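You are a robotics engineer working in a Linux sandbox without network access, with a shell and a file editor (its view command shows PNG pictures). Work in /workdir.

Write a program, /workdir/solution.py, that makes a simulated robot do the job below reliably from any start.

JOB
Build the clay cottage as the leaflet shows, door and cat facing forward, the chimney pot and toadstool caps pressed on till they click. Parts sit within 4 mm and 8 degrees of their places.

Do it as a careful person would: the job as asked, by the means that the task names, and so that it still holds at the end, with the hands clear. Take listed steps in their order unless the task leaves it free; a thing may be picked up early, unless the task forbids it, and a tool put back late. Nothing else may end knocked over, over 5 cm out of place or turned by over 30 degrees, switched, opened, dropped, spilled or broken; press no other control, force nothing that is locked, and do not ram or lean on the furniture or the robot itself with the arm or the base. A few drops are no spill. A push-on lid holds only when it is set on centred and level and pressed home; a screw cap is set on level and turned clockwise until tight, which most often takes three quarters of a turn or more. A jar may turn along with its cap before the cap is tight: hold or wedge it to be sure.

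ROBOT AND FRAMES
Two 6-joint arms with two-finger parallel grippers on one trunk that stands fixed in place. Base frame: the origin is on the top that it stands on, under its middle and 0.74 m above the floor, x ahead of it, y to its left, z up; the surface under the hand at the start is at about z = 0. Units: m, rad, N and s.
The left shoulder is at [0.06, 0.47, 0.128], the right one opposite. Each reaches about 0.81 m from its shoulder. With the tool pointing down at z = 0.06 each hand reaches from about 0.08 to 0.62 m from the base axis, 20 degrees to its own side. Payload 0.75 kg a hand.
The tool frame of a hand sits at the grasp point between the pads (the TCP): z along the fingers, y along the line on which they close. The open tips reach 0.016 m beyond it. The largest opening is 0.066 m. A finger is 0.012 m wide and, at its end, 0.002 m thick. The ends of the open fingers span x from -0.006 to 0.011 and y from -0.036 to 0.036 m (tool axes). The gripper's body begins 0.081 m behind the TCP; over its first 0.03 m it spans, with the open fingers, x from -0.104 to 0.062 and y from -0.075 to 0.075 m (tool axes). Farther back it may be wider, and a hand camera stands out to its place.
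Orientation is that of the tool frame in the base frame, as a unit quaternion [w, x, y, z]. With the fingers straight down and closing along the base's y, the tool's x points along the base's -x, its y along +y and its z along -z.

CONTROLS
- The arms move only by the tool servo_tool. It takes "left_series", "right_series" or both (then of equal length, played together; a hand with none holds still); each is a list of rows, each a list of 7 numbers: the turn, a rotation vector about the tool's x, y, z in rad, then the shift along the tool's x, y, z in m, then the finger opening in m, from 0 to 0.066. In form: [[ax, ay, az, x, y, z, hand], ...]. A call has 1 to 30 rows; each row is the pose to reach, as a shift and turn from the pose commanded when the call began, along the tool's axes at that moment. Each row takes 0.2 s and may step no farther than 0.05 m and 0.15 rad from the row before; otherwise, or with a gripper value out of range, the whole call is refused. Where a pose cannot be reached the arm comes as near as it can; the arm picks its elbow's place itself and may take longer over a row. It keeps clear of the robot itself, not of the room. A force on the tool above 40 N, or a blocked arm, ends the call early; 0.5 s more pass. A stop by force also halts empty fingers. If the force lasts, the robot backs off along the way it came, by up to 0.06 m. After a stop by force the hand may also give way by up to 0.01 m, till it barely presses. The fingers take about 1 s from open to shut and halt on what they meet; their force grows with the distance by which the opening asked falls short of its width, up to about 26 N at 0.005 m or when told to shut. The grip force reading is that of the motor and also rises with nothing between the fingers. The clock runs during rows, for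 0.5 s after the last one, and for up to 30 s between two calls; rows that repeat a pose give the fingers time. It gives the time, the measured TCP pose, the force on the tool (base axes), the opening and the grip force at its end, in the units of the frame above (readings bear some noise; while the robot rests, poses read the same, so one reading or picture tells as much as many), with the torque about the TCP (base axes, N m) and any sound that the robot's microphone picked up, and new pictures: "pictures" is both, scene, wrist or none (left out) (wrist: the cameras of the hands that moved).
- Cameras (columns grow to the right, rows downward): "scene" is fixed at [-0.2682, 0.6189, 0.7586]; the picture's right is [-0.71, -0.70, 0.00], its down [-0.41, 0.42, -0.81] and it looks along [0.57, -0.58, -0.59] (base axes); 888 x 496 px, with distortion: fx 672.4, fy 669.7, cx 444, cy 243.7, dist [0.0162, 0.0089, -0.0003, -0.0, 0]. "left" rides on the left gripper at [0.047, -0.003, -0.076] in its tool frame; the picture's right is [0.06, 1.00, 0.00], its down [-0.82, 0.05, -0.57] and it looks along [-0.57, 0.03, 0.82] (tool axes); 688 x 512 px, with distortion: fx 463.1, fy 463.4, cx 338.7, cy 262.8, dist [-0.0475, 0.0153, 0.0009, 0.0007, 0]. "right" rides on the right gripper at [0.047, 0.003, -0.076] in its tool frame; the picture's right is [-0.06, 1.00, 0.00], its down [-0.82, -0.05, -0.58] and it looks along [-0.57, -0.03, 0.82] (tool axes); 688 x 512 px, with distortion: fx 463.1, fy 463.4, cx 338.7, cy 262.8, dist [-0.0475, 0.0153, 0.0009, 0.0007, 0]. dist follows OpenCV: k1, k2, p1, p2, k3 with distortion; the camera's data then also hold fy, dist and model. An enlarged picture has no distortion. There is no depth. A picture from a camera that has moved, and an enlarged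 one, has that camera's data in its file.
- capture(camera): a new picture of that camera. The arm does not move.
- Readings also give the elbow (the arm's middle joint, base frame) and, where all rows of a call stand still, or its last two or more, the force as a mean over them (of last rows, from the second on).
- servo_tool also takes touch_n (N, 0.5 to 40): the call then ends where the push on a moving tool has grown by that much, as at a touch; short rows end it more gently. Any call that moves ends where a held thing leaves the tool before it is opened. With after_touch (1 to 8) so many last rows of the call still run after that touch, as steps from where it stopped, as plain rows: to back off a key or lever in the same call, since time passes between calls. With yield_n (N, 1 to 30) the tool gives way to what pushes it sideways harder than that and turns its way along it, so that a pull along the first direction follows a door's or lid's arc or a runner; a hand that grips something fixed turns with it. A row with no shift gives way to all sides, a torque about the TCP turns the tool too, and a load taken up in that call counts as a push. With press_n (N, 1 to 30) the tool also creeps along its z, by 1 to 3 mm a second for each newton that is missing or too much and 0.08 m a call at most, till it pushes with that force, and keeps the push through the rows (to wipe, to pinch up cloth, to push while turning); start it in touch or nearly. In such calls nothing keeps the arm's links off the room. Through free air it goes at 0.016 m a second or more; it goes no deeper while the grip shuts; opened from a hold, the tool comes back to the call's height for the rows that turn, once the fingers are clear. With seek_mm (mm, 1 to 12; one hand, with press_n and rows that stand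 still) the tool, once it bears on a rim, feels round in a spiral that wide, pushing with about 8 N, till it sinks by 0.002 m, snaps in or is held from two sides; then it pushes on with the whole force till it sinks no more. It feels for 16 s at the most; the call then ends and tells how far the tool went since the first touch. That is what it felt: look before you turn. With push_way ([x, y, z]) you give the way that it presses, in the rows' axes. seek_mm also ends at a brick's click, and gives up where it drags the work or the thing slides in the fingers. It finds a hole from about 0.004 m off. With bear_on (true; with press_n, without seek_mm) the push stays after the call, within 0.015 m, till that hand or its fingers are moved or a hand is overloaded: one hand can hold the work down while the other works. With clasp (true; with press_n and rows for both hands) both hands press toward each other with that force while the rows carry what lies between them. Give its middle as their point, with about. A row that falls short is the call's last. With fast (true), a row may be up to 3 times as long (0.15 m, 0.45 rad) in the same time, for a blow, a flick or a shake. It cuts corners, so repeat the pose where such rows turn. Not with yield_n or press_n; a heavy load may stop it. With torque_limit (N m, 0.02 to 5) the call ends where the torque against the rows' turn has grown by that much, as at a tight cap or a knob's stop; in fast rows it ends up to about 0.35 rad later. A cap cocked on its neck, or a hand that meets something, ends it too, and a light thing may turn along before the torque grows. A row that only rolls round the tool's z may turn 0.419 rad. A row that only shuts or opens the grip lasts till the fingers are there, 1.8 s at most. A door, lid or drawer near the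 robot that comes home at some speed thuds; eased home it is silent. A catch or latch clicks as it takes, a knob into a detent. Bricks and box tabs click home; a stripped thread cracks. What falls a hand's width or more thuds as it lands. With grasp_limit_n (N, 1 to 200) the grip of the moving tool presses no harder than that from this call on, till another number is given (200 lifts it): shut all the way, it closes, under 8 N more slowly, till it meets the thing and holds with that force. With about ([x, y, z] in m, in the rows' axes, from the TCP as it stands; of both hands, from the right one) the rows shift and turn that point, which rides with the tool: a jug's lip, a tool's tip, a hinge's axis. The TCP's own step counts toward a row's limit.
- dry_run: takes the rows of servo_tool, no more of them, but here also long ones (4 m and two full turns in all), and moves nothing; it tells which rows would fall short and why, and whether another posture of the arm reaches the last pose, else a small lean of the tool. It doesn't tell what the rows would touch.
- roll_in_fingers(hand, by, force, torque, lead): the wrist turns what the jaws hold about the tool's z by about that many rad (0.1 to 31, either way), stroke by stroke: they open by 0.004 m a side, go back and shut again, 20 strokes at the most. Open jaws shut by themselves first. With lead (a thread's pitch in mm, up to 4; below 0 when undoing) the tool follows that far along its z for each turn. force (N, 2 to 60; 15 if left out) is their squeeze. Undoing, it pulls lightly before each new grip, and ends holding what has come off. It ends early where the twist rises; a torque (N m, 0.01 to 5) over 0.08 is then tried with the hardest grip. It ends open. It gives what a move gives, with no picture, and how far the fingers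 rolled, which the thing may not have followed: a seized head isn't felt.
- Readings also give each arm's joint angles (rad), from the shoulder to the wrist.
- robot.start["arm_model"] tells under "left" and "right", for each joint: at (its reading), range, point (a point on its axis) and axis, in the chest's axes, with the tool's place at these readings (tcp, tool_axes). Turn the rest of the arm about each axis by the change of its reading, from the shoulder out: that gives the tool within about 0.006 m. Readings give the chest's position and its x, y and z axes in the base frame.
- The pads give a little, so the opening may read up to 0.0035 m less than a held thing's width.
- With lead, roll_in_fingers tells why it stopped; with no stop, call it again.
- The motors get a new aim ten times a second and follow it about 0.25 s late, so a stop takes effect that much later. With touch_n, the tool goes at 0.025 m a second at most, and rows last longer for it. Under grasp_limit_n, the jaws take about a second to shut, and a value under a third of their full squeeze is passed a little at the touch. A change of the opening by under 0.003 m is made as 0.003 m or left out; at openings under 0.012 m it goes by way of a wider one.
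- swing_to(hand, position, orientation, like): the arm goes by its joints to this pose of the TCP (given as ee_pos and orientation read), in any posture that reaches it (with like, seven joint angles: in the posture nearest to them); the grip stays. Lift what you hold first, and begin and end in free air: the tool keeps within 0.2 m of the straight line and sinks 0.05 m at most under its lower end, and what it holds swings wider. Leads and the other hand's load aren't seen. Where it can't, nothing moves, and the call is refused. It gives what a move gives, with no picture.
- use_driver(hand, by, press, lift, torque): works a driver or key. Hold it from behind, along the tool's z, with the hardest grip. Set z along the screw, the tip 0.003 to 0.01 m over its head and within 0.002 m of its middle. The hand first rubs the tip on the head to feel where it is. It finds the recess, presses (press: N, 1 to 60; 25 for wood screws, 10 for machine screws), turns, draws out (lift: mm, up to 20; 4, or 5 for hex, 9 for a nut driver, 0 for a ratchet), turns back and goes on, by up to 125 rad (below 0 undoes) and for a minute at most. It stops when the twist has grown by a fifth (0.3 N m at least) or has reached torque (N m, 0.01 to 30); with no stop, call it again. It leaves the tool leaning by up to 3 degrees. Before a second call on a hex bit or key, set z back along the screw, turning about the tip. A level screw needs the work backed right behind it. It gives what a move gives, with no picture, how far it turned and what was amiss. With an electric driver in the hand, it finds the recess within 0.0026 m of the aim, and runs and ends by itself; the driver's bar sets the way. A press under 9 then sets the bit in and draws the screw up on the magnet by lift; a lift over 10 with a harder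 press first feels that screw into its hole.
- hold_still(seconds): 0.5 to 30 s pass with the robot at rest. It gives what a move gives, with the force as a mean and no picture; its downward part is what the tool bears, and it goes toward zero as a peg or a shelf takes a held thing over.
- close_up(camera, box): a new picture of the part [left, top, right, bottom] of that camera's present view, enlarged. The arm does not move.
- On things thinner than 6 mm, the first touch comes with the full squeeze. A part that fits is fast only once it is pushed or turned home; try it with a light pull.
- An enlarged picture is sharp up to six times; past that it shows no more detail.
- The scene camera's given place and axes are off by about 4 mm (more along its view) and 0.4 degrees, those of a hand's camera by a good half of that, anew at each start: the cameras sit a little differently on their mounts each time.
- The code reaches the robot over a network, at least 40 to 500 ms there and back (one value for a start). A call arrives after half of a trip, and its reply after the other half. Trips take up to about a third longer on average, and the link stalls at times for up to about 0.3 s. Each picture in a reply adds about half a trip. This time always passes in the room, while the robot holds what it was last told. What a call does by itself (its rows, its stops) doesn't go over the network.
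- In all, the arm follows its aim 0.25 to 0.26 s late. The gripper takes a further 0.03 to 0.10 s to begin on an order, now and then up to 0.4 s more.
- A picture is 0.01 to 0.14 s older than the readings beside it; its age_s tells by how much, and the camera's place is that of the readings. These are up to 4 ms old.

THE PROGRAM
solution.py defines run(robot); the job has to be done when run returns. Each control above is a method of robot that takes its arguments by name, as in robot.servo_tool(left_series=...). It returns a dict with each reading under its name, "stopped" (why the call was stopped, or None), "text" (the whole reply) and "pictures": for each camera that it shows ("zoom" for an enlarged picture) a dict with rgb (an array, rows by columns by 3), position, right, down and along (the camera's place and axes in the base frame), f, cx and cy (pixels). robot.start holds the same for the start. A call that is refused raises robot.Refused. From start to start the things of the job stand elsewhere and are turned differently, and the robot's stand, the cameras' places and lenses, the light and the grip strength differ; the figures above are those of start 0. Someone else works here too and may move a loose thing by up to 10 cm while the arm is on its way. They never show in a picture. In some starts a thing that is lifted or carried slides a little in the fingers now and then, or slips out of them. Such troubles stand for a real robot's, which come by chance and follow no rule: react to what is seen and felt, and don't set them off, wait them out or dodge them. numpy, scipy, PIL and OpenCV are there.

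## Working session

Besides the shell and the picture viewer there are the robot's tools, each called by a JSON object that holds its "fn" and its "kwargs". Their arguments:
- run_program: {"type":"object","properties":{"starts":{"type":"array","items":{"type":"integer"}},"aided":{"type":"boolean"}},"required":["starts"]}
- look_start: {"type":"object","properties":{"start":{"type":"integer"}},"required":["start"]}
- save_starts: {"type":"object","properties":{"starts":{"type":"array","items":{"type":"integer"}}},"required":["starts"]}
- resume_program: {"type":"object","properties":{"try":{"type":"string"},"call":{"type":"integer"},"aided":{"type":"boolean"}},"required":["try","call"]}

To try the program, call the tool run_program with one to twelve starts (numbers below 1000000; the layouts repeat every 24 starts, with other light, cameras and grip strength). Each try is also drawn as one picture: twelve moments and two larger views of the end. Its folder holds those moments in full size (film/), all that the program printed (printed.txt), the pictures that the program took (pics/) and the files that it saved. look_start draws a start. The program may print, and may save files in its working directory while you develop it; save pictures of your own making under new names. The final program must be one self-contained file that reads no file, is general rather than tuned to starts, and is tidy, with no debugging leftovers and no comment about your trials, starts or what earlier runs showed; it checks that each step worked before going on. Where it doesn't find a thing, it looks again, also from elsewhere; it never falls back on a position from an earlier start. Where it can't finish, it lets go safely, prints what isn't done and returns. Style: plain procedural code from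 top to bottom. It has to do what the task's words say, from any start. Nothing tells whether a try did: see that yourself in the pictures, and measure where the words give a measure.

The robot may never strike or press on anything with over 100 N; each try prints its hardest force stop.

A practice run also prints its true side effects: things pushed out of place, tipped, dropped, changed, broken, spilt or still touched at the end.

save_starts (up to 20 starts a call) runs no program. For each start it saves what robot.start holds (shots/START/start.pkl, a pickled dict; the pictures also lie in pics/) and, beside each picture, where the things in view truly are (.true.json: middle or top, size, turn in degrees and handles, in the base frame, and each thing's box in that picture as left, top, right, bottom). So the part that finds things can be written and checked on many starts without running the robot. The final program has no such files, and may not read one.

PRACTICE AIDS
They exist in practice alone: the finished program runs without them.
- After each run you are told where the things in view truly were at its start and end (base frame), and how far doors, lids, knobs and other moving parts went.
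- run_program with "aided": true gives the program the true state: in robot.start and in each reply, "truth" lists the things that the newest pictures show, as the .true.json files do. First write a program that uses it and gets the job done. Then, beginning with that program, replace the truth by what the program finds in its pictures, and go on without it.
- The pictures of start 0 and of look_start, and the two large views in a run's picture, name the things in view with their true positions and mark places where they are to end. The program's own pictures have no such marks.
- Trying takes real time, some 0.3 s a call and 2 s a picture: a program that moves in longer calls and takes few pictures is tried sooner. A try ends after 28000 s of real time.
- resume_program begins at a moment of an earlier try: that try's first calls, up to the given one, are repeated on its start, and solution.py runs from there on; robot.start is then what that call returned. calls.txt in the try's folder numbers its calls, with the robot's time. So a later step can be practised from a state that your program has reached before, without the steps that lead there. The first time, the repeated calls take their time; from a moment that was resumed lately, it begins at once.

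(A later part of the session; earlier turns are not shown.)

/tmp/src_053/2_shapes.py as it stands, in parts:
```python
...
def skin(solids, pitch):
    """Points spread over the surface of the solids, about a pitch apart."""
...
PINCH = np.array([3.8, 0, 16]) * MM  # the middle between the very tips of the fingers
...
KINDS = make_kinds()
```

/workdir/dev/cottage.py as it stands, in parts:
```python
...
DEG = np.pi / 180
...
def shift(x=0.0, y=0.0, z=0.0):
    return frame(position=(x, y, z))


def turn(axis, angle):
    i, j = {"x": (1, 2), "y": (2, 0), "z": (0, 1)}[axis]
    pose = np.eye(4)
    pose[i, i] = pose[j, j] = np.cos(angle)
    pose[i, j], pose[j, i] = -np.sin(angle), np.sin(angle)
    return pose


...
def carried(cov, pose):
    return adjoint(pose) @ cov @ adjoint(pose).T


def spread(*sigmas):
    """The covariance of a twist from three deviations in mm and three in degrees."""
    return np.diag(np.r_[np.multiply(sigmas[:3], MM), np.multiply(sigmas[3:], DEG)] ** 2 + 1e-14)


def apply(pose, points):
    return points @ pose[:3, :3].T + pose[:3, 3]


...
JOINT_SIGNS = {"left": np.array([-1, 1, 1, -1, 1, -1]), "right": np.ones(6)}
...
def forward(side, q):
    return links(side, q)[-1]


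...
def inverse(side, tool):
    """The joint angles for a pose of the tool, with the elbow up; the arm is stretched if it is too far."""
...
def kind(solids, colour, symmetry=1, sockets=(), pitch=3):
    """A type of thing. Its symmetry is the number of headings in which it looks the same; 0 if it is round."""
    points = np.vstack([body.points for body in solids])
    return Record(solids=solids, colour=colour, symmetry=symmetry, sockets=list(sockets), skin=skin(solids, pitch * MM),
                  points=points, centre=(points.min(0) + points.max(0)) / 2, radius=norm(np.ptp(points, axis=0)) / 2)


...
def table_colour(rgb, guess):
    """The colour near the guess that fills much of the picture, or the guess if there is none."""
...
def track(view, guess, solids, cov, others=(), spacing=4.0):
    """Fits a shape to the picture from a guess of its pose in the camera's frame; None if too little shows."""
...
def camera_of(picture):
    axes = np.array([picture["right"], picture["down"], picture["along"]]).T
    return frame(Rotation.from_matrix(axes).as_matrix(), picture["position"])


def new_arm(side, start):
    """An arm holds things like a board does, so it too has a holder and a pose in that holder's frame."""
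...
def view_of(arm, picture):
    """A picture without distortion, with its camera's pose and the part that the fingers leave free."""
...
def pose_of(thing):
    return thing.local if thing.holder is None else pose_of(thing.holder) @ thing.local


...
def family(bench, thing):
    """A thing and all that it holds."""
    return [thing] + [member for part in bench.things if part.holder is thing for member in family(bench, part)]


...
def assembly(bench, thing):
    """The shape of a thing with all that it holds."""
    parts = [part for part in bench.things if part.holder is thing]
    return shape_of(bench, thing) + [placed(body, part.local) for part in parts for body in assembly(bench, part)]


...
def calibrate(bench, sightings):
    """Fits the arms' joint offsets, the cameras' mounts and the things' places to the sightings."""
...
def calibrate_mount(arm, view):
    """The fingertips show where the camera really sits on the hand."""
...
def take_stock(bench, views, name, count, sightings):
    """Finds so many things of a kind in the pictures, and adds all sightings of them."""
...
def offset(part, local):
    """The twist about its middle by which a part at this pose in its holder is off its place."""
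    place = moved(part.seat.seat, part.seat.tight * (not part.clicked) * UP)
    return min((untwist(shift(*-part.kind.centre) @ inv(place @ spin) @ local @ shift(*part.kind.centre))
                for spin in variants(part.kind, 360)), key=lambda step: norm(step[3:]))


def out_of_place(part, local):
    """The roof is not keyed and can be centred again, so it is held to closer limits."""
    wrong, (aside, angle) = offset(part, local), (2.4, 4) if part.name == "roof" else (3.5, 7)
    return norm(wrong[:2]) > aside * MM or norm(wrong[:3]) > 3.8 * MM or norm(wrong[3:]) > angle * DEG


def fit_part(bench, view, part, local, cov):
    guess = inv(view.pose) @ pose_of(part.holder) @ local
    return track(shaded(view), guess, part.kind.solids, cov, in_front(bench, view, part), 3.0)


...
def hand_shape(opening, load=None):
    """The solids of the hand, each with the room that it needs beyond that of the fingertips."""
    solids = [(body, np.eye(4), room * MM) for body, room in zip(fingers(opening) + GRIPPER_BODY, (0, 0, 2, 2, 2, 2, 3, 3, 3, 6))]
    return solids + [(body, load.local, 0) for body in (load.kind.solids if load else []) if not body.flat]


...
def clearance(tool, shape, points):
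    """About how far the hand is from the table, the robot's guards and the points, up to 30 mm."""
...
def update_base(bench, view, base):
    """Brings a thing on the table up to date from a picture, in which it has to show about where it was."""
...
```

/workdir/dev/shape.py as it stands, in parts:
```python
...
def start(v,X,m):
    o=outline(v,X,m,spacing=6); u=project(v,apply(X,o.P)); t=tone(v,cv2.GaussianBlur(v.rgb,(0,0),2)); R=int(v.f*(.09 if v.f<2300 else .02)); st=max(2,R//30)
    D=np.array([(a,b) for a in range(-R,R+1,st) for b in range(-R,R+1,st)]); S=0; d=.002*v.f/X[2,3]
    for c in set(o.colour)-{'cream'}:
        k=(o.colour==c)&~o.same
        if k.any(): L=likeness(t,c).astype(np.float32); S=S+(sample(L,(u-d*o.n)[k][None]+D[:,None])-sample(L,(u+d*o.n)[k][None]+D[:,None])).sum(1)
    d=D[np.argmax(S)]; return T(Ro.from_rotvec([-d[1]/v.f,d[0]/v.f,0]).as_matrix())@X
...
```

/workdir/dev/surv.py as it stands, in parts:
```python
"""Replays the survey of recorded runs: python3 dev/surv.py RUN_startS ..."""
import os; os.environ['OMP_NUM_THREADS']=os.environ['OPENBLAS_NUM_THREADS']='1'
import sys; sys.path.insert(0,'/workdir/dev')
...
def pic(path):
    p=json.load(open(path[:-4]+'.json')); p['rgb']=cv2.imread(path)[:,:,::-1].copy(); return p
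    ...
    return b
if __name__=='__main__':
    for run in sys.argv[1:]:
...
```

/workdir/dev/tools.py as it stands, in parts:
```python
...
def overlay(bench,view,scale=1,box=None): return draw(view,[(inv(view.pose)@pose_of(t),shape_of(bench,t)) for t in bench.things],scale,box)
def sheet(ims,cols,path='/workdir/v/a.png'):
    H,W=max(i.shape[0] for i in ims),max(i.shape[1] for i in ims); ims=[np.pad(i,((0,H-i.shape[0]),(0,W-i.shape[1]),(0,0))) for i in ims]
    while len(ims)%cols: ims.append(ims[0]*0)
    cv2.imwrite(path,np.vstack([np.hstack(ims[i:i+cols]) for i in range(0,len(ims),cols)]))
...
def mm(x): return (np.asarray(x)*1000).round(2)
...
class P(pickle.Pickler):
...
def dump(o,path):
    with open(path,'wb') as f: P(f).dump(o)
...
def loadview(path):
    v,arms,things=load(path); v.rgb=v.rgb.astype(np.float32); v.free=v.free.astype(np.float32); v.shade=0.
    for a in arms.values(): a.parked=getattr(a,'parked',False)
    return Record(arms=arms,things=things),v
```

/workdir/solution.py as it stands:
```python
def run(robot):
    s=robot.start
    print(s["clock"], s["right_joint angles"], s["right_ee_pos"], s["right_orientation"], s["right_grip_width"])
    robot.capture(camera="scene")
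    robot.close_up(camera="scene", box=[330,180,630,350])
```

```bash
cd /workdir; cp dev/cottage_055.py solution.py; sed -n 75,150p src/6_plans.py
```

```text
def hand_shape(opening, load=None):
    """The solids of the hand, each with the room that it needs beyond that of the fingertips."""
    solids = [(body, np.eye(4), room * MM) for body, room in zip(fingers(opening) + GRIPPER_BODY, (0, 0, 2, 2, 2, 2, 3, 3, 3, 6))]
    return solids + [(body, load.local, 0) for body in (load.kind.solids if load else []) if not body.flat]


def guard_room(tool):
    """How far the hand is from where the controller stops it, give or take 15 mm."""
    return np.min(norm(apply(tool, GUARDS[:, :3]) - GUARDS[:, 3:6], axis=1) - GUARDS[:, 6])


def clearance(tool, shape, points):
    """About how far the hand is from the table, the robot's guards and the points, up to 30 mm."""
    least = min(0.03, guard_room(tool) + 0.018)
    points = apply(inv(tool), points[np.sum((points - apply(tool, -0.07 * UP)) ** 2, 1) < 0.22 ** 2])
    for body, pose, room in shape:
        least = min(least, apply(tool @ pose, body.points)[:, 2].min() + 0.003 - room)
        near = points[np.sum((points - apply(pose, body.centre)) ** 2, 1) < (body.radius + 0.03) ** 2]
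        if len(near):
            least = min(least, (apply(inv(pose), near) @ body.planes[:, :3].T + body.planes[:, 3]).max(1).min() - room)
    return least


def stance_cost(arm, tool, shape, points, leeway):
    """How awkward it is to work with the tool at this pose, and to come and go."""
    glance = (tool @ arm.mount)[2, 2]
    if tool[2, 2] > 0.01 or glance > 0.05:
        return np.inf
    poses = [tool, tool @ shift(z=-0.02), tool @ shift(z=-0.05), moved(tool, 0.02 * UP), moved(tool, 0.05 * UP)]
    angles = [inverse(arm.side, pose) for pose in poses + [moved(tool, min(0.1, 0.19 - tool[2, 3]) * UP)]]
    room, stretch = min(joint_room(q - arm.offsets) for q in angles), max(1.05 - angles[4][2], 0)
    if room < 0.06 or stretch > 0.4 or np.ptp(angles, axis=0).max() > 1:
        return np.inf
    gap = min(clearance(pose, shape, points) for pose in poses) - leeway
    if gap < 0.0015:
        return np.inf
    failures = sum(norm(pose[:3, 3] - tool[:3, 3]) < 0.12 and np.sum(pose[:3, :3] * tool[:3, :3]) > 2.88 for pose in arm.failures)
    if failures > 2:
        return np.inf
    cramped = 0.012 / gap + 0.35 / room + 80 * stretch ** 2 + 300 * max(0.012 - guard_room(tool), 0)
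    return cramped + 0.05 * angles[0][5] ** 2 + 8 * max(glance + 0.4, 0) + 8 * failures


def best_stance(arm, sort, pose, tool, shape, points, leeway):
    """The cost and the equivalent pose of the part at which a grip is least awkward. The fingers close about level."""
    poses = [pose @ spin for spin in variants(sort) if abs((pose @ spin @ tool)[2, 1]) < (0.7 if sort.symmetry else 0.14)]
    costs = [stance_cost(arm, spun @ tool, shape, points, leeway) for spun in poses]
    return min(zip(costs, poses), key=lambda item: item[0], default=(np.inf, pose))


def seat_pose(holder, place):
    """Where a part comes to rest when it is put in a place."""
    return place.seat if holder is None else moved(pose_of(holder) @ place.seat, place.tight * UP)


def standoff(arm, poses, shape, points):
    """The first of these poses that is well clear of everything, or else the last that the arm reaches."""
    poses = [pose for pose in poses if joint_room(inverse(arm.side, pose) - arm.offsets) > 0.03] or poses[:1]
    return next((pose for pose in poses if clearance(pose, shape, points) > 0.012), poses[-1])


def stances(part, pose, options, points, gap):
    """The cost and the part's equivalent pose for each pair of arm and grip that can work at a pose."""
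    found = []
    for arm, grip in options:
        if norm(pose[:3, 3] - SHOULDER[arm.side]) < 0.8:
            cost, spun = best_stance(arm, part.kind, pose, grip.tool, hand_shape(grip.width + gap), points, grip.leeway)
            found += [Record(arm=arm, grip=grip, cost=cost, spin=inv(pose) @ spun)] if cost < np.inf else []
    return found


def best_carry(part, known, pose, points, gap):
    """The cheapest of the stances known for one end of a carry, counting its other end at this pose too."""
    carries = [Record(**{**vars(one), "cost": one.grip.cost + one.cost + other.cost})
               for one in known for other in stances(part, pose, [(one.arm, one.grip)], points, gap)]
```

```bash
cd /workdir; cat > /tmp/sw.py <<'E'
import sys; sys.path.insert(0,'/workdir/dev')
from tools import *
a=np.delete([1.262, 0.71, 0.0, 1.093, 0.284, 0.777, 2.662],2)*JOINT_SIGNS['right']; b=np.delete([1.522, -0.07, 0.0, 2.272, -0.843, 1.121, -1.162],2)*JOINT_SIGNS['right']
K=KINDS['fence']
Ta,Tb=forward('right',a),forward('right',b); print(Ta[:3,3],Tb[:3,3])
tip=apply(Ta,PINCH); Fa=shift(tip[0],tip[1],tip[2]-.022)@turn('z',1*DEG); loc=inv(Ta)@Fa
print('middle a',apply(Fa,K.centre),'b',apply(Tb@loc,K.centre))
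load=Record(local=loc,kind=K); F1=shift(.203+.005,-.106-.006,.006+.003)@turn('z',-89*DEG); pts=apply(F1,K.skin); print(len(K.skin),K.skin.min(0),K.skin.max(0))
for t in np.linspace(0,1,21):
    T=forward('right',a+(b-a)*t); P=apply(T@loc,K.points)
    print('%.2f'%t,mm(T[:3,3]).round(),'lowest',mm(P[P[:,2].argmin()]).round(),'clear %.1f'%(1e3*clearance(T,hand_shape(.043,load),pts)))
E
python3 /tmp/sw.py; grep -n "def skin" -A14 src/2_shapes.py
```

```text
[0.22 0.15 0.08] [ 0.21 -0.2   0.11]
middle a [0.22 0.16 0.07] b [ 0.22 -0.2   0.09]
457 [-0.02 -0.   -0.  ] [0.02 0.   0.04]
0.00 [217. 152.  84.] lowest [195. 161.  51.] clear 30.0
0.05 [211. 137.  82.] lowest [192. 146.  45.] clear 30.0
0.10 [206. 121.  80.] lowest [191. 125.  41.] clear 30.0
0.15 [201. 105.  78.] lowest [191. 103.  37.] clear 30.0
0.20 [197.  88.  77.] lowest [193.  82.  35.] clear 30.0
0.25 [194.  70.  76.] lowest [196.  62.  35.] clear 30.0
0.30 [191.  52.  76.] lowest [199.  43.  36.] clear 30.0
0.35 [189.  34.  76.] lowest [203.  24.  37.] clear 30.0
0.40 [188.  16.  76.] lowest [207.   6.  40.] clear 30.0
0.45 [187.  -3.  77.] lowest [211. -11.  44.] clear 30.0
0.50 [187. -22.  78.] lowest [185.   4.  45.] clear 30.0
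0.55 [187. -40.  80.] lowest [182. -19.  44.] clear 30.0
0.60 [188. -59.  82.] lowest [182. -43.  44.] clear 25.0
0.65 [189. -77.  84.] lowest [183. -66.  44.] clear 20.2
0.70 [191. -96.  86.] lowest [185. -90.  45.] clear 7.6
0.75 [ 193. -113.   89.] lowest [ 189. -114.   48.] clear 7.9
0.80 [ 195. -131.   92.] lowest [ 194. -138.   51.] clear 9.3
0.85 [ 198. -148.   96.] lowest [ 201. -161.   56.] clear 18.7
0.90 [ 201. -165.   99.] lowest [ 209. -182.   62.] clear 27.0
0.95 [ 204. -181.  103.] lowest [ 212. -201.   68.] clear 30.0
1.00 [ 208. -197.  107.] lowest [ 222. -177.   74.] clear 30.0
58:def skin(solids, pitch):
59-    """Points spread over the surface of the solids, about a pitch apart."""
60-    points = []
61-    for body in solids:
62-        if not body.flat:
63-            for a, b, c in body.points[ConvexHull(body.points).simplices]:
64-                steps = int(max(norm(a - b), norm(b - c), norm(c - a)) / pitch) + 1
65-                i, j = np.triu_indices(steps + 1)
66-                points.append(a + np.outer(i / steps, b - a) + np.outer((j - i) / steps, c - a))
67-    points = np.vstack(points)
68-    points = points[np.argsort(-norm(points - points.mean(0), axis=1))]
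69-    return points[np.unique(np.floor(points / pitch), axis=0, return_index=True)[1]]
70-
71-
72-def fingers(opening):
```

```bash
cd /workdir; sed -n 13,200p dev/tools.py; ls runs/052_start212/ov | tail -5; grep -n "inspect" runs/052_start212/log.txt | cut -c1-330; sed -n 128,183p src/2_shapes.py
```

```text
def overlay(bench,view,scale=1,box=None): return draw(view,[(inv(view.pose)@pose_of(t),shape_of(bench,t)) for t in bench.things],scale,box)
def sheet(ims,cols,path='/workdir/v/a.png'):
    H,W=max(i.shape[0] for i in ims),max(i.shape[1] for i in ims); ims=[np.pad(i,((0,H-i.shape[0]),(0,W-i.shape[1]),(0,0))) for i in ims]
    while len(ims)%cols: ims.append(ims[0]*0)
    cv2.imwrite(path,np.vstack([np.hstack(ims[i:i+cols]) for i in range(0,len(ims),cols)]))
def heading(p): return np.degrees(np.arctan2(p[1,0],p[0,0]) if abs(p[2,2])>.7 else np.arctan2(p[1,2],p[0,2]))
def truth(start):
    out={}
    for f in glob.glob(f'/workdir/shots/{start%24}/pics/*.true.json'):
        for t in json.load(open(f))['things']: out[(t['name'],tuple(t['centre']))]=t
    return list(out.values())
class Log:
    """robot proxy: records calls"""
    def __init__(s,r): s.r=r; s.start=r.start; s.Refused=r.Refused; s.calls=[]; s.last=r.start; s.base=0
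    def __getattr__(s,n):
        f=getattr(s.r,n)
        def g(**k):
            try: r=f(**k)
            except s.Refused as e: s.calls.append((n,k,{'refused':str(e)})); say('   REFUSED #%d'%(len(s.calls)+s.base),n,e); raise
            s.calls.append((n,k,{a:b for a,b in r.items() if a!='pictures'}))
            if 'clock' in r: s.last=r
            if r.get('stopped'): say('   STOPPED #%d'%(len(s.calls)+s.base),n,r['stopped'],r.get('heard'))
            return r
        return g
def mkbench(robot):
    b=Record(robot=Log(robot),arms={s:new_arm(s,robot.start) for s in('left','right')},things=[],clicks=0); note(b,robot.start); return b
def save(bench,path):
    pickle.dump((bench.arms,bench.things,len(bench.robot.calls)),open(path,'wb'))
def mm(x): return (np.asarray(x)*1000).round(2)
def named(b,n): return [t for t in b.things if t.name==n]
# ---- dev logging: wraps module functions
import functools,os
LOG=[]; PICS=[]
def say(*a):
    with open('log.txt','a') as f: print(*a,file=f)
def fs(f): return 'None' if not f else 's%.2f n%d sh%.2f'%(f.score,f.count,f.share)
def wrap(name,after=None,before=None):
    f=getattr(C,name); f=getattr(f,'orig',f)
    def g(*a,**k):
        x=before(*a,**k) if before else None
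        r=f(*a,**k)
        if after: after(r,x,*a,**k)
        return r
    g.orig=f; setattr(C,name,g); globals()[name]=g
def dpose(a,b):
    d=untwist(inv(a)@b); return '%s %s'%((d[:3]*1e3).round(1),np.degrees(d[3:]).round(1))
def instrument(b,pics=True):
    os.makedirs('ov',exist_ok=True); os.makedirs('st',exist_ok=True); n=lambda: len(b.robot.calls)+b.robot.base
    wrap('locate',lambda r,x,bench,view,t,*a: say('    obs',t.name,fs(r),r and dpose(t.local,view.pose@r.seen),a or ''))
    wrap('observe_part',lambda r,x,bench,view,t: say('    part',t.name,fs(r),dpose(x,t.local)),lambda bench,view,t:t.local.copy())
    TR=[]
    wrap('track',lambda r,x,*a,**k:(TR.append(r),TR.__delitem__(slice(0,-12))))
    FL=[]
    wrap('fit_load',lambda r,x,*a:(FL.append(r),FL.__delitem__(slice(0,-30))))
    def ol(r,x,bench,view):
        p=view.arm.load; say('    load',p.name,r,'w%.1f'%(view.arm.opening*1e3),*['| %.2f %s'%(f[0],dpose(p.taken,f[1])) for f in FL[x:]])
    wrap('observe_load',ol,lambda *a:FL.clear() or 0)
    wrap('measure_load',lambda r,x,bench,own,side: say('    SIDE',own.arm.load.name,r,dpose(x,own.arm.load.taken),[round(f[0],2) for f in FL[:1]+FL[-4:]]),lambda bench,own,side:FL.clear() or own.arm.load.taken.copy())
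    wrap('inspect',lambda r,x,bench: say('  INSPECTED',[(p.name,mm(offset(p,p.local)[:3]).round(1).tolist(),round(norm(offset(p,p.local)[3:])/DEG,1)) for p in family(bench,the(bench,'lawn'))[1:] if norm(offset(p,p.local))>1e-4]),lambda bench:say('  inspect #%d'%n()))
    wrap('survey',lambda r,x,bench: say('survey',[(t.name,mm(middle_of(t))[:2].round().tolist(),round(heading(t.local))) for t in b.things if t.holder is None]))
    wrap('check_way_round',lambda r,x,bench,t: say('    WAY',t.name,dpose(x,t.local),[f and round(f.score,2) for f in TR[-1-len(OTHER_WAYS[t.name]):]]),lambda bench,t:t.local.copy())
    def gl(r,x,bench,arm,goal,stride=.02,free=True,**k):
        p=arm.load.local[:3,3] if arm.load else PINCH
        say('      glide #%d'%n(),'free' if free else 'TOUCH','by',(1e3*(apply(goal,p)-apply(x,p))).round(1),'miss',(1e3*miss(arm,goal,p)).round(1),'F',r[arm.side+'_wrist_force'],r['stopped'] or '')
    wrap('glide',gl,lambda bench,arm,*a,**k:arm.local.copy())
    def sn(r,x,bench,arm):
        r.n=n(); say('   snap #%d'%r.n,arm.side); flush(b); PICS.append(r)
    wrap('snap',sn)
    wrap('plan_step',lambda r,x,bench,part,*a: say(' plan',part.name,r[0].arm.side,'cost %.1f'%r[0].cost,'grip',np.degrees(np.arccos(-r[0].grip.tool[2,2])).round(),'to',r[1] and r[1].name,mm(r[2].seat[:3,3]),'cpu %.1f'%(time.process_time()-x)),lambda *a:time.process_time())
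    wrap('examine',None,lambda bench,arm: say('  examine #%d'%n()))
    for name in ('pick','put','press','find','centre_roof'): wrap(name,None,lambda bench,part,*a,name=name: say('  %s %s #%d t=%.0f'%(name,part.name,n(),b.robot.last['clock'])))
    wrap('seek',lambda r,x,bench,arm: say('   SEEK',mm(arm.local[:3,3]-x),[l for l in bench.robot.last['text'].split('\n') if 'first touch' in l]),lambda bench,arm:arm.local[:3,3].copy())
    wrap('lower',lambda r,x,*a: say('   lower',r))
    C.print=lambda *a: say(' TROUBLE #%d'%n(),*a[1:]) if a[0].startswith('Trying') else (say(*a),print(*a))
    def br(bench,names): flush(b); save(b,'st/%d.pkl'%n()); say('BRING',[p[1].holds for p in open_places(b,names)[:1]],'#%d'%n())
    wrap('work',None,br)
    def pl(r,x,bench,arm,aims,**k):
        extra=[l for l in r['text'].split('\n') if any(w in l.lower() for w in('click','thud','sound','heard','short','crack','slip'))]
        if extra: say('      TEXT #%d'%n(),extra)
        if sys._getframe(2).f_code.co_name=='press': say('      push #%d'%n(),mm(apply(arm.local,PINCH)),r[arm.side+'_wrist_force'],r[arm.side+'_moment'],r['stopped'] or '')
    wrap('play',pl)
    sight0=C.sight
    def sg(*a):
        try: return sight0(*a)
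        finally: flush(b)
    C.sight=sg
def flush(b):
    while PICS:
        v=PICS.pop()
        if b.things:
            dump((Record(**{**vars(v),'maps':{},'rgb':v.rgb.clip(0,255).astype(np.uint8),'free':v.free.astype(np.uint8)}),b.arms,b.things),'ov/%d.pkl'%v.n)
class P(pickle.Pickler):
    def persistent_id(s,o): return IDS.get(id(o))
class U(pickle.Unpickler):
    def persistent_load(s,k): return KINDS[k[0]] if len(k)==1 else KINDS[k[0]].sockets[k[1]]
IDS={id(k):(n,) for n,k in KINDS.items()}; IDS.update({id(s):(n,i) for n,k in KINDS.items() for i,s in enumerate(k.sockets)})
def dump(o,path):
    with open(path,'wb') as f: P(f).dump(o)
def load(path):
    o=U(open(path,'rb')).load()
    for x in o:
        if isinstance(x,dict):
            for a in x.values(): vars(a).setdefault('failures',[])
    return o
def save(bench,path): dump((bench.arms,bench.things),path)
def resume(robot,path):
    arms,things=load(path)
    for a in arms.values(): a.name='hand'; a.parked=getattr(a,'parked',False); a.trim=a.trim if a.trim.ndim==1 else np.zeros(6)
    for t in things:
        for k,x in dict(floor=0.,known_way_round=False,clicked=t.seat is not None,misfits=[]).items(): vars(t).setdefault(k,x)
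    b=Record(robot=Log(robot),arms=arms,things=things,clicks=0); b.robot.base=int(os.path.basename(path)[:-4]); return b
def loadview(path):
    v,arms,things=load(path); v.rgb=v.rgb.astype(np.float32); v.free=v.free.astype(np.float32); v.shade=0.
    for a in arms.values(): a.parked=getattr(a,'parked',False)
    return Record(arms=arms,things=things),v
84.pkl
86.pkl
94.pkl
96.pkl
99.pkl
389:  inspect #331
537:  inspect #443
855:  inspect #688
    return shift(*sort.centre) @ rotation @ shift(*-sort.centre)


def make_kinds():
    panel = solid(block(0, 0, 0, 68, 52, 6, 0.5), "cream")
    windows = [mark(on_face(ring(0, 42.4, 0, 14), 3 * side), "brown", (0, side, 0)) for side in (-1, 1)]
    arch = np.vstack([ring(0, 43, 0, 13), rect(0, 16, 0, 26, 2)])
    door = solid(np.vstack([on_face(arch, -3), on_face(arch, -4.5)]), "blue")
    fence = [solid(block(0, 0, 0, 12.7, 44, 6, 0.5), "white"), solid(block(0, 0, 22.4, 29.2, 40, 3), "white")]
    fence += [solid(block(x, 0, 12, 38, 7.7, 5.3, 0.6), "white") for x in (-18, -6, 6, 18)]
    roof = [solid(np.vstack([block(0, 0, 6.5, 11.6, 104, 104), rect(0, 0, 42.3, 104, 0.5)]), "red"),
            solid(block(0, 0, 38, 55.6, 100, 12, 0.7), "brown"), solid(block(36, 30, 15, 40.4, 20, 20, 0.7), "slate"),
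            solid(rod(36, 30, 40, 49.6, 4), "slate"), solid(block(0, 0, 0, 7, 58, 58), "red")]
    cat = [solid(block(0, 0, 0, 13, 22, 18, 0.6), "slate"), solid(egg(0, -2, 41, 9.2, 7.9, 7.9), "orange"),
           solid(egg(0, 0, 24, 10, 8.6, 13), "orange"), solid(lathe(9, 6, [(2, 18), (2, 32)], 10), "orange"),
           solid(egg(0, -6.5, 24, 5.5, 3.2, 7), "white")]
    for side in (-1, 1):
        cat += [solid(lathe(5.6 * side, -2, [(3.2, 46), (0.2, 54)], 10), "orange"),
                solid(egg(4.15 * side, -9.3, 43, 1.1, 1.1, 1.1), "black"),
                solid(egg(4.5 * side, -7, 15.5, 2.7, 2.7, 2.5), "white")]
    lawn_holes = [hole("light", -25, 15, 0, [38.8], "green")]
    lawn_holes += [hole("log", -25 + x, 15 + y, 0, [14.8], "green") for x, y in product((-36, 36), repeat=2)]
    lawn_holes += [hole(holds, x, y, heading, [52.8, 6.8], "green") for holds, x, y, heading in
                   (("door", -25, -21, 0), ("wall", -25, 51, 0), ("wall", -61, 15, 90), ("wall", 11, 15, 90))]
    lawn_holes += [hole("stem", x, y, 0, [14.8], "green") for x, y in ((72, 4), (60, 50))]
    lawn_holes += [hole("cat", 68, -50, 0, [22.8, 18.8], "green")]
    lawn_holes += [hole("fence", x, -62, 0, [44.8, 6.8], "green") for x in (-66, 16)]
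    rack_holes = [hole(holds, 0, 34.3 * (k - 2.5), 0, [46.5 if holds == "fence" else 54.5, 8.5], "wood")
                  for k, holds in enumerate(("door", "wall", "wall", "wall", "fence", "fence"))]
    stand_holes = [hole("log" if y > -44 else None, x, y, 0, [16.5], "wood") for y in (44, 0, -44) for x in (-24, 24)]
    house_top, leaning = socket("roof", -25, 15, 66.5, 6.5), turn("y", 0.516)
    return {
        "lawn": kind([solid(block(0, 0, 0, 16, 196, 152), "green", True)], "green", 1, lawn_holes + [house_top], 5),
        "rack": kind(screwed_board(80, 201), "wood", 1, rack_holes, 5),
        "stand": kind(screwed_board(88, 128), "wood", 1, stand_holes, 5),
        "leaflet": kind([solid(apply(leaning, block(2, 0, 0, 302, 4, 425)), "white")], "white", pitch=12),
        "light": kind([solid(rod(0, 0, 0, 19, 19), "white"),
                       solid(lathe(0, 0, [(3, 19), (4.7, 26), (0.4, 36)], 12), "yellow")], "white", 0),
        "log": kind([solid(rod(0, 0, 0, 68, 7), "brown")], "brown", 0),
        "wall": kind([panel] + windows, "cream", 2),
        "door": kind([panel, door], "cream"),
        "roof": kind(roof, "red", 1, [socket("pot", 36, 30, 40.4, 4.4, tight=4.6)]),
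        "pot": kind([solid(lathe(0, 0, [(8.1, 0), (9, 0.9), (9, 10), (8, 21)]), "orange"),
                     solid(lathe(0, 0, [(8, 20.5), (9.5, 21.6), (9.5, 25.5), (9, 26)]), "orange")], "orange", 0),
        "stem": kind([solid(rod(0, 0, 0, 38, 7), "white"), solid(rod(0, 0, 37, 46, 3.9), "white")], "white", 0,
                     [socket("cap", 0, 0, 38, 4, tight=4)]),
        "cap": kind([solid(lathe(0, 0, [(16, 0), (16, 6), (14.6, 9), (12.7, 12), (9.2, 14.6), (5.2, 16.4), (2, 17.2)]), "red"),
                     mark(ring(0, 0, 0, 4.3), "hole in red", -UP)], "red", 0),
        "cat": kind(cat, "orange"),
        "fence": kind(fence, "white", 2),
    }


KINDS = make_kinds()
```

```bash
cd /workdir; cat > dev/tilt.py <<'E'
import os; os.environ['OMP_NUM_THREADS']=os.environ['OPENBLAS_NUM_THREADS']='1'
import sys; sys.path.insert(0,'/workdir/dev')
from surv import *
def last_views(run,n=2):
    fs=sorted(glob.glob('/workdir/runs/%s/ov/*.pkl'%run),key=lambda f:int(os.path.basename(f)[:-4])); return [loadview(f) for f in fs[-n:]]
def bad_views(ns=(726,728,724)):
    out=[]
    for n in ns:
        b,_=last_views('052_start212',1)[0]; arm=b.arms['right']; p=pic('/workdir/runs/055_start116/pics/%d_right.png'%n)
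        arm.local=camera_of(p)@inv(arm.mount); st=pic('/workdir/runs/055_start116/pics/000_right.png')['rgb'].astype(np.float32)
        arm.table=table_colour(st,np.median(st[:150,:,1])*np.array([.95,1,.86])); v=view_of(arm,p); lawn=the(b,'lawn')
        lawn.local=shift(.266,-.171,0)@turn('z',-89*DEG); seen=inv(v.pose)@lawn.local
        for cov in (carried(spread(4,4,4,2,2,2),inv(seen)),spread(2,2,2,1,1,1)):
            f=track(v,seen,assembly(b,lawn),cov); seen=f.seen
        v.pose=lawn.local@inv(seen); print(n,'lawn',round(f.score,2)); update_base(b,v,lawn); out.append((b,v))
    return out
def report(b,v,tag,names=('fence',)):
    for part in family(b,the(b,'lawn'))[1:]:
        if part.name in names:
            s=fit_part(b,v,part,part.local,SNUG); line=[fs(s)]
            for cov in (SEATED*4,spread(3,3,3,6,6,3)):
                r=fit_part(b,v,part,part.local,carried(cov,shift(*-part.kind.centre)))
                if r: l=inv(pose_of(part.holder))@v.pose@r.seen; o=offset(part,l); line.append('%.2f %s %s %s'%(r.score,mm(o[:3]).round(0),np.degrees(o[3:]).round(0),'OUT' if out_of_place(part,l) else ''))
            print(tag,part.name,mm(part.local[:2,3]).round(),' | '.join(line))
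if __name__=='__main__':
    B=bad_views()
    for b,v in B: report(b,v,'bad')
    sheet([overlay(b,v,1) for b,v in B],3)
    for d in sorted(glob.glob('/workdir/runs/052_*')):
        for b,v in last_views(os.path.basename(d)): report(b,v,d[-3:])
E
python3 dev/tilt.py
```

```text
726 lawn 0.23Traceback (most recent call last):
  File "/workdir/dev/tilt.py", line 26, in <module>
    B=bad_views()
  File "/workdir/dev/tilt.py", line 15, in bad_views
    v.pose=lawn.local@inv(seen); print(n,'lawn',round(f.score,2)); update_base(b,v,lawn); out.append((b,v))
                                                                   ~~~~~~~~~~~^^^^^^^^^^
  File "/workdir/dev/cottage.py", line 1625, in update_base
    raise Trouble("the " + base.name + " is not where it was")
cottage.Trouble: the lawn is not where it was
```

View /workdir/v/a.png

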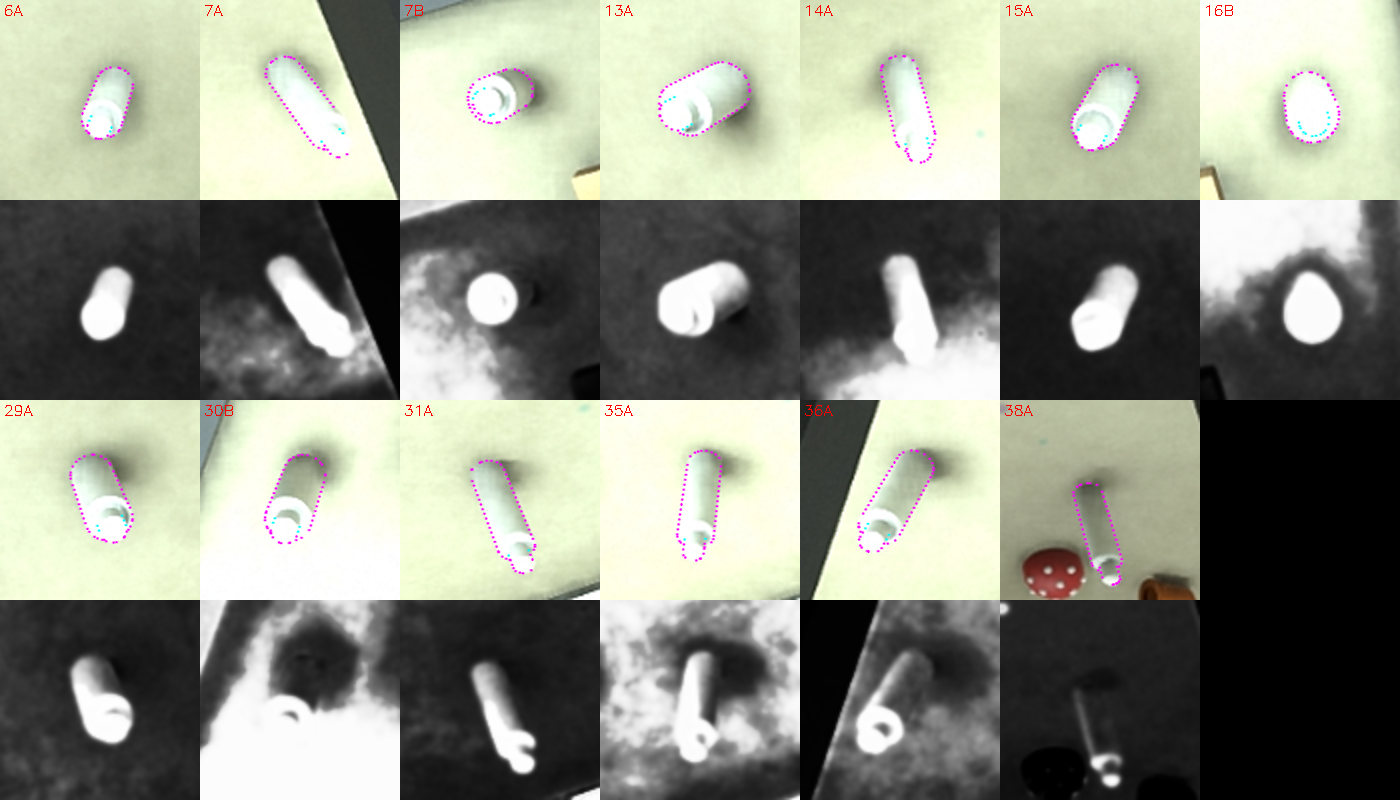

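```bash
cd /workdir; cat > dev/recal.py <<'E'
"""Rebuilds a self-contained run's calibration from its pictures."""
from surv import *
def recal(run):
    d='/workdir/runs/'+run; ref=pickle.load(open('/workdir/shots/0/start.pkl','rb')); st=dict(ref)
    st['pictures']={k:pic(d+'/pics/000_%s.png'%k) for k in('left','right')}
    b=Record(arms={s:new_arm(s,st) for s in SHOULDER},things=[],clicks=0); M={s:new_arm(s,ref).mount for s in SHOULDER}
    def view(f,opening=.066):
        side=f[:-4].split('_')[-1]; a=b.arms[side]; p=pic(f); a.q=inverse(side,camera_of(p)@inv(M[side])); a.local=forward(side,a.q+a.offsets); a.opening=opening
        return view_of(a,p)
    for s,a in b.arms.items(): a.mount=M[s]; calibrate_mount(a,view(d+'/pics/000_%s.png'%s))
    fs=sorted(glob.glob(d+'/pics/*.png'),key=lambda f:int(os.path.basename(f).split('_')[0]))[3:17]; V=[view(f) for f in fs]; S=[]
    for name,count in KIT.items(): take_stock(b,V,name,count,S)
    calibrate(b,S); return b,view
E
python3 - <<'E'
import re
s=open('/workdir/dev/tilt.py').read()
a=s.index('def bad_views'); e=s.index('def report')
s=s[:a]+'''def bad_views(ns=(726,728,724)):
    if not os.path.exists('/workdir/v/bad116.pkl'):
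        from recal import recal
        b0,view=recal('055_start116'); dump((b0.arms,the(b0,'lawn').local,[view('/workdir/runs/055_start116/pics/%d_right.png'%n) for n in ns]),'/workdir/v/bad116.pkl')
    arms,pose,V=load('/workdir/v/bad116.pkl'); out=[]
    for v in V:
        b,_=last_views('052_start212',1)[0]; b.arms=arms; lawn=the(b,'lawn'); lawn.local=pose; update_base(b,v,lawn); out.append((b,v))
    return out
'''+s[e:]
open('/workdir/dev/tilt.py','w').write(s)
E
rm v/a.png; python3 dev/tilt.py
```

```text
bad fence [-66. -62.] s0.39 n81 sh0.44 | 0.44 [-1. -0.  0.] [-1.  2. -3.]  | 0.47 [-1. -0.  1.] [-1.  4. -2.] 
bad fence [ 16. -62.] s0.49 n79 sh0.46 | 0.49 [-0.  0. -1.] [-1.  0.  0.]  | 0.51 [-0.  0. -1.] [-1.  1.  0.] 
bad fence [-66. -62.] s0.17 n75 sh0.44 | 0.11 [ 1. -1. -0.] [1. 1. 3.]  | 0.14 [ 4. -2. -0.] [-0.  4.  1.] OUT
bad fence [ 16. -62.] s0.31 n76 sh0.42 | 0.32 [-1.  0. -0.] [ 0. -1.  0.]  | 0.31 [-0.  0. -1.] [ 1. -1. -0.] 
bad fence [-66. -62.] s0.15 n180 sh0.37 | 0.13 [-0. -1. -0.] [ 2.  0. -0.]  | 0.21 [-1.  0.  3.] [-1.  5. -7.] OUT
bad fence [ 16. -62.] s0.46 n185 sh0.44 | 0.48 [-0. -1. -2.] [-0. -0.  0.]  | 0.47 [-0. -1. -2.] [-0. -0.  0.] 
117 fence [-66. -62.] s0.55 n36 sh0.20 | 0.54 [ 0. -0. -0.] [ 0.  0. -0.]  | 0.53 [ 0. -0. -0.] [ 1.  0. -0.] 
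117 fence [ 16. -62.] s0.59 n48 sh0.27 | 0.58 [ 0.  0. -0.] [ 0. -0.  0.]  | 0.58 [ 0.  0. -1.] [ 0. -0.  0.] 
117 fence [-66. -62.] s0.52 n83 sh0.45 | 0.43 [ 1.  0. -1.] [ 2.  1. -1.]  | 0.43 [ 1.  0. -2.] [ 3.  1. -0.] 
117 fence [ 16. -62.] s0.50 n75 sh0.43 | 0.46 [ 0.  1. -0.] [ 3.  0. -0.]  | 0.55 [ 0.  2. -1.] [ 5.  1. -0.] 
212 fence [-66. -62.] s0.57 n81 sh0.44 | 0.60 [ 0. -1. -1.] [ 1.  1. -0.]  | 0.60 [ 0. -0. -1.] [ 1.  1. -0.] 
212 fence [ 16. -62.] s0.49 n76 sh0.44 | 0.47 [ 0.  1. -1.] [-0.  0.  0.]  | 0.48 [ 0.  0. -1.] [-1.  1.  0.] 
212 fence [-66. -62.] s0.30 n72 sh0.43 | 0.31 [ 1.  0. -1.] [-1.  0. -0.]  | 0.22 [ 1. -2. -0.] [-6.  0.  2.] 
212 fence [ 16. -62.] s0.28 n76 sh0.42 | 0.30 [-1. -0. -0.] [ 0. -1. -0.]  | 0.30 [-0.  0. -1.] [ 1. -1. -0.] 
229 fence [-66. -62.] s0.46 n37 sh0.20 | 0.48 [ 0. -0. -0.] [ 1. -0.  0.]  | 0.48 [ 1. -0.  0.] [ 1. -1.  0.] 
229 fence [ 16. -62.] s0.45 n47 sh0.27 | 0.47 [-1.  0. -0.] [-0. -1.  0.]  | 0.45 [-0.  0. -0.] [-1. -1.  1.] 
229 fence [-66. -62.] s0.58 n83 sh0.47 | 0.61 [ 0. -1. -1.] [-1. -0.  0.]  | 0.61 [ 0. -1. -1.] [-1. -1.  0.] 
229 fence [ 16. -62.] s0.68 n78 sh0.45 | 0.68 [-1.  0. -0.] [ 1. -1.  0.]  | 0.69 [-1.  0. -1.] [ 1. -1.  0.] 
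235 fence [-66. -62.] s0.63 n81 sh0.44 | 0.62 [-0.  0. -1.] [-0. -1. -0.]  | 0.60 [-0.  0. -1.] [ 0. -2. -0.] 
235 fence [ 16. -62.] s0.59 n72 sh0.42 | 0.62 [ 1. -1. -1.] [ 0. -1. -0.]  | 0.61 [ 1. -0. -2.] [ 0. -1.  0.] 
235 fence [-66. -62.] s0.37 n78 sh0.46 | 0.37 [-1. -0. -0.] [ 0. -0. -0.]  | 0.36 [-1. -0. -1.] [ 0. -0.  0.] 
235 fence [ 16. -62.] s0.40 n79 sh0.44 | 0.41 [ 0. -0. -0.] [-1.  0.  0.]  | 0.40 [ 0. -0. -1.] [-1.  0. -0.] 
248 fence [-66. -62.] s0.61 n81 sh0.44 | 0.58 [ 0. -1. -1.] [ 0.  1. -0.]  | 0.58 [ 0. -1. -1.] [ 0.  1. -0.] 
248 fence [ 16. -62.] s0.51 n72 sh0.42 | 0.52 [-0. -1. -1.] [ 0. -0.  0.]  | 0.54 [ 0. -0. -2.] [ 1. -2.  0.] 
248 fence [-66. -62.] s0.33 n74 sh0.44 | 0.34 [ 1. -0. -0.] [0. 0. 0.]  | 0.22 [ 1. -3. -1.] [-6. -0.  2.] 
248 fence [ 16. -62.] s0.38 n79 sh0.44 | 0.38 [ 0. -0. -0.] [-1.  0.  0.]  | 0.35 [ 0. -0. -1.] [-1. -0.  0.] 
253 fence [-66. -62.] s0.50 n34 sh0.18 | 0.52 [-0. -0. -0.] [-0. -0. -0.]  | 0.50 [ 0.  0. -0.] [ 0. -1. -1.] 
253 fence [ 16. -62.] s0.50 n42 sh0.24 | 0.52 [-0. -0. -0.] [-0. -1.  0.]  | 0.53 [-0. -0. -1.] [-0. -1.  0.] 
253 fence [-66. -62.] s0.63 n79 sh0.45 | 0.63 [-0.  0. -1.] [-1. -1.  0.]  | 0.66 [ 0. -0. -2.] [-1. -2. -0.] 
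253 fence [ 16. -62.] s0.68 n79 sh0.45 | 0.68 [-1. -0. -0.] [ 0. -1.  0.]  | 0.66 [-1. -0. -1.] [ 0. -1. -0.] 
t75 fence [-66. -62.] s0.39 n82 sh0.43 | 0.35 [ 0.  0. -0.] [1. 1. 0.]  | 0.41 [ 0.  1. -1.] [4. 1. 0.] 
t75 fence [ 16. -62.] s0.36 n82 sh0.47 | 0.37 [-0. -0. -0.] [-1. -0. -0.]  | 0.46 [-0. -4. -1.] [-10.  -0.  -1.] OUT
t75 fence [-66. -62.] s0.50 n46 sh0.26 | 0.49 [-0.  0. -0.] [-0. -0.  0.]  | 0.51 [-0.  0. -0.] [ 0. -1.  0.] 
t75 fence [ 16. -62.] s0.67 n76 sh0.45 | 0.66 [-0. -0. -1.] [1. 1. 0.]  | 0.67 [-0. -0. -1.] [1. 2. 0.] 
t90 fence [-66. -62.] s0.41 n86 sh0.44 | 0.42 [-0. -0. -0.] [-0.  0. -0.]  | 0.43 [-0. -0. -0.] [-0.  0. -0.] 
t90 fence [ 16. -62.] s0.35 n75 sh0.43 | 0.35 [ 0.  0. -0.] [ 0. -0. -0.]  | 0.33 [-0.  0. -0.] [ 1. -0. -0.] 
t90 fence [-66. -62.] s0.54 n77 sh0.42 | 0.55 [ 0. -1. -0.] [-0.  0. -0.]  | 0.55 [ 0. -1. -1.] [-0.  0. -0.] 
t90 fence [ 16. -62.] s0.62 n70 sh0.41 | 0.62 [-0.  0. -1.] [ 0. -0.  0.]  | 0.64 [-0.  0. -1.] [ 0. -1.  0.] 
```

View /workdir/v/a.png

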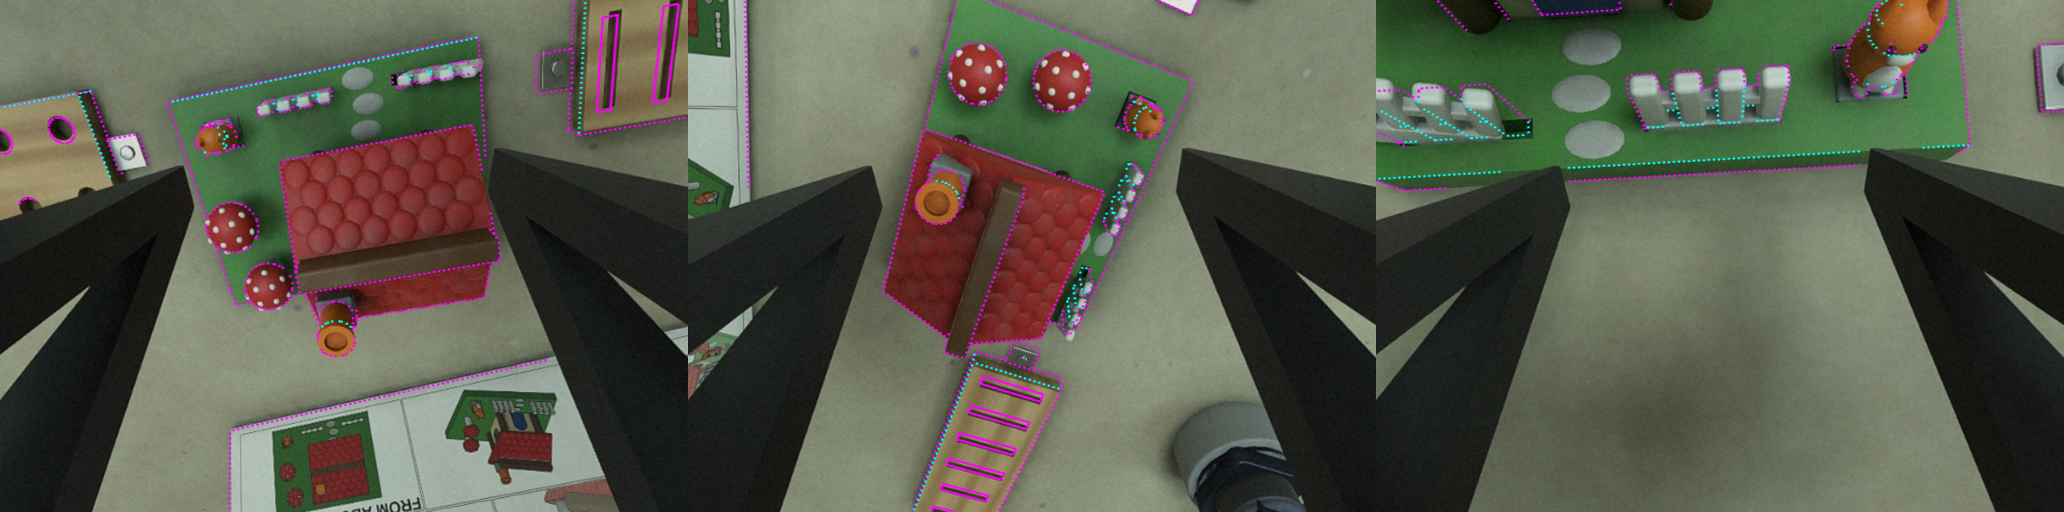

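```bash
cd /workdir; ls; ls src dev; wc -l src/*; cmp solution.py dev/cottage_055.py && echo same
```

```text
dev
pics
runs
shots
solution.py
src
start0
v
dev:
__pycache__
brief.sh
cal.py
check053.py
cottage.py
cottage_032.py
cottage_039.py
cottage_053.py
cottage_055.py
devrun.py
dropdata.py
drops.py
dry.py
ed.py
ends.py
fall.py
fall_algo.py
fingerfit.py
glare.py
glare2.py
keep.py
kin.py
lag.py
lag2.py
lawnfit.py
loc.py
mem.py
mids.py
obs.py
part.py
recal.py
refind.py
refuse.py
s.py
scan.py
self.pkl
self2.pkl
shape.py
side.py
stems.py
story.sh
stub.py
stub_drops.py
stub_survey.py
surv.py
tilt.py
tools.py
trk.py
unused.py
vis.py
way.py
why.py

src:
1_geometry.py
2_shapes.py
3_vision.py
4_arms.py
5_world.py
6_plans.py
7_handling.py
8_job.py
build.py
   144 src/1_geometry.py
   183 src/2_shapes.py
   203 src/3_vision.py
   136 src/4_arms.py
   508 src/5_world.py
   260 src/6_plans.py
   447 src/7_handling.py
   154 src/8_job.py
     3 src/build.py
  2038 total
same
```

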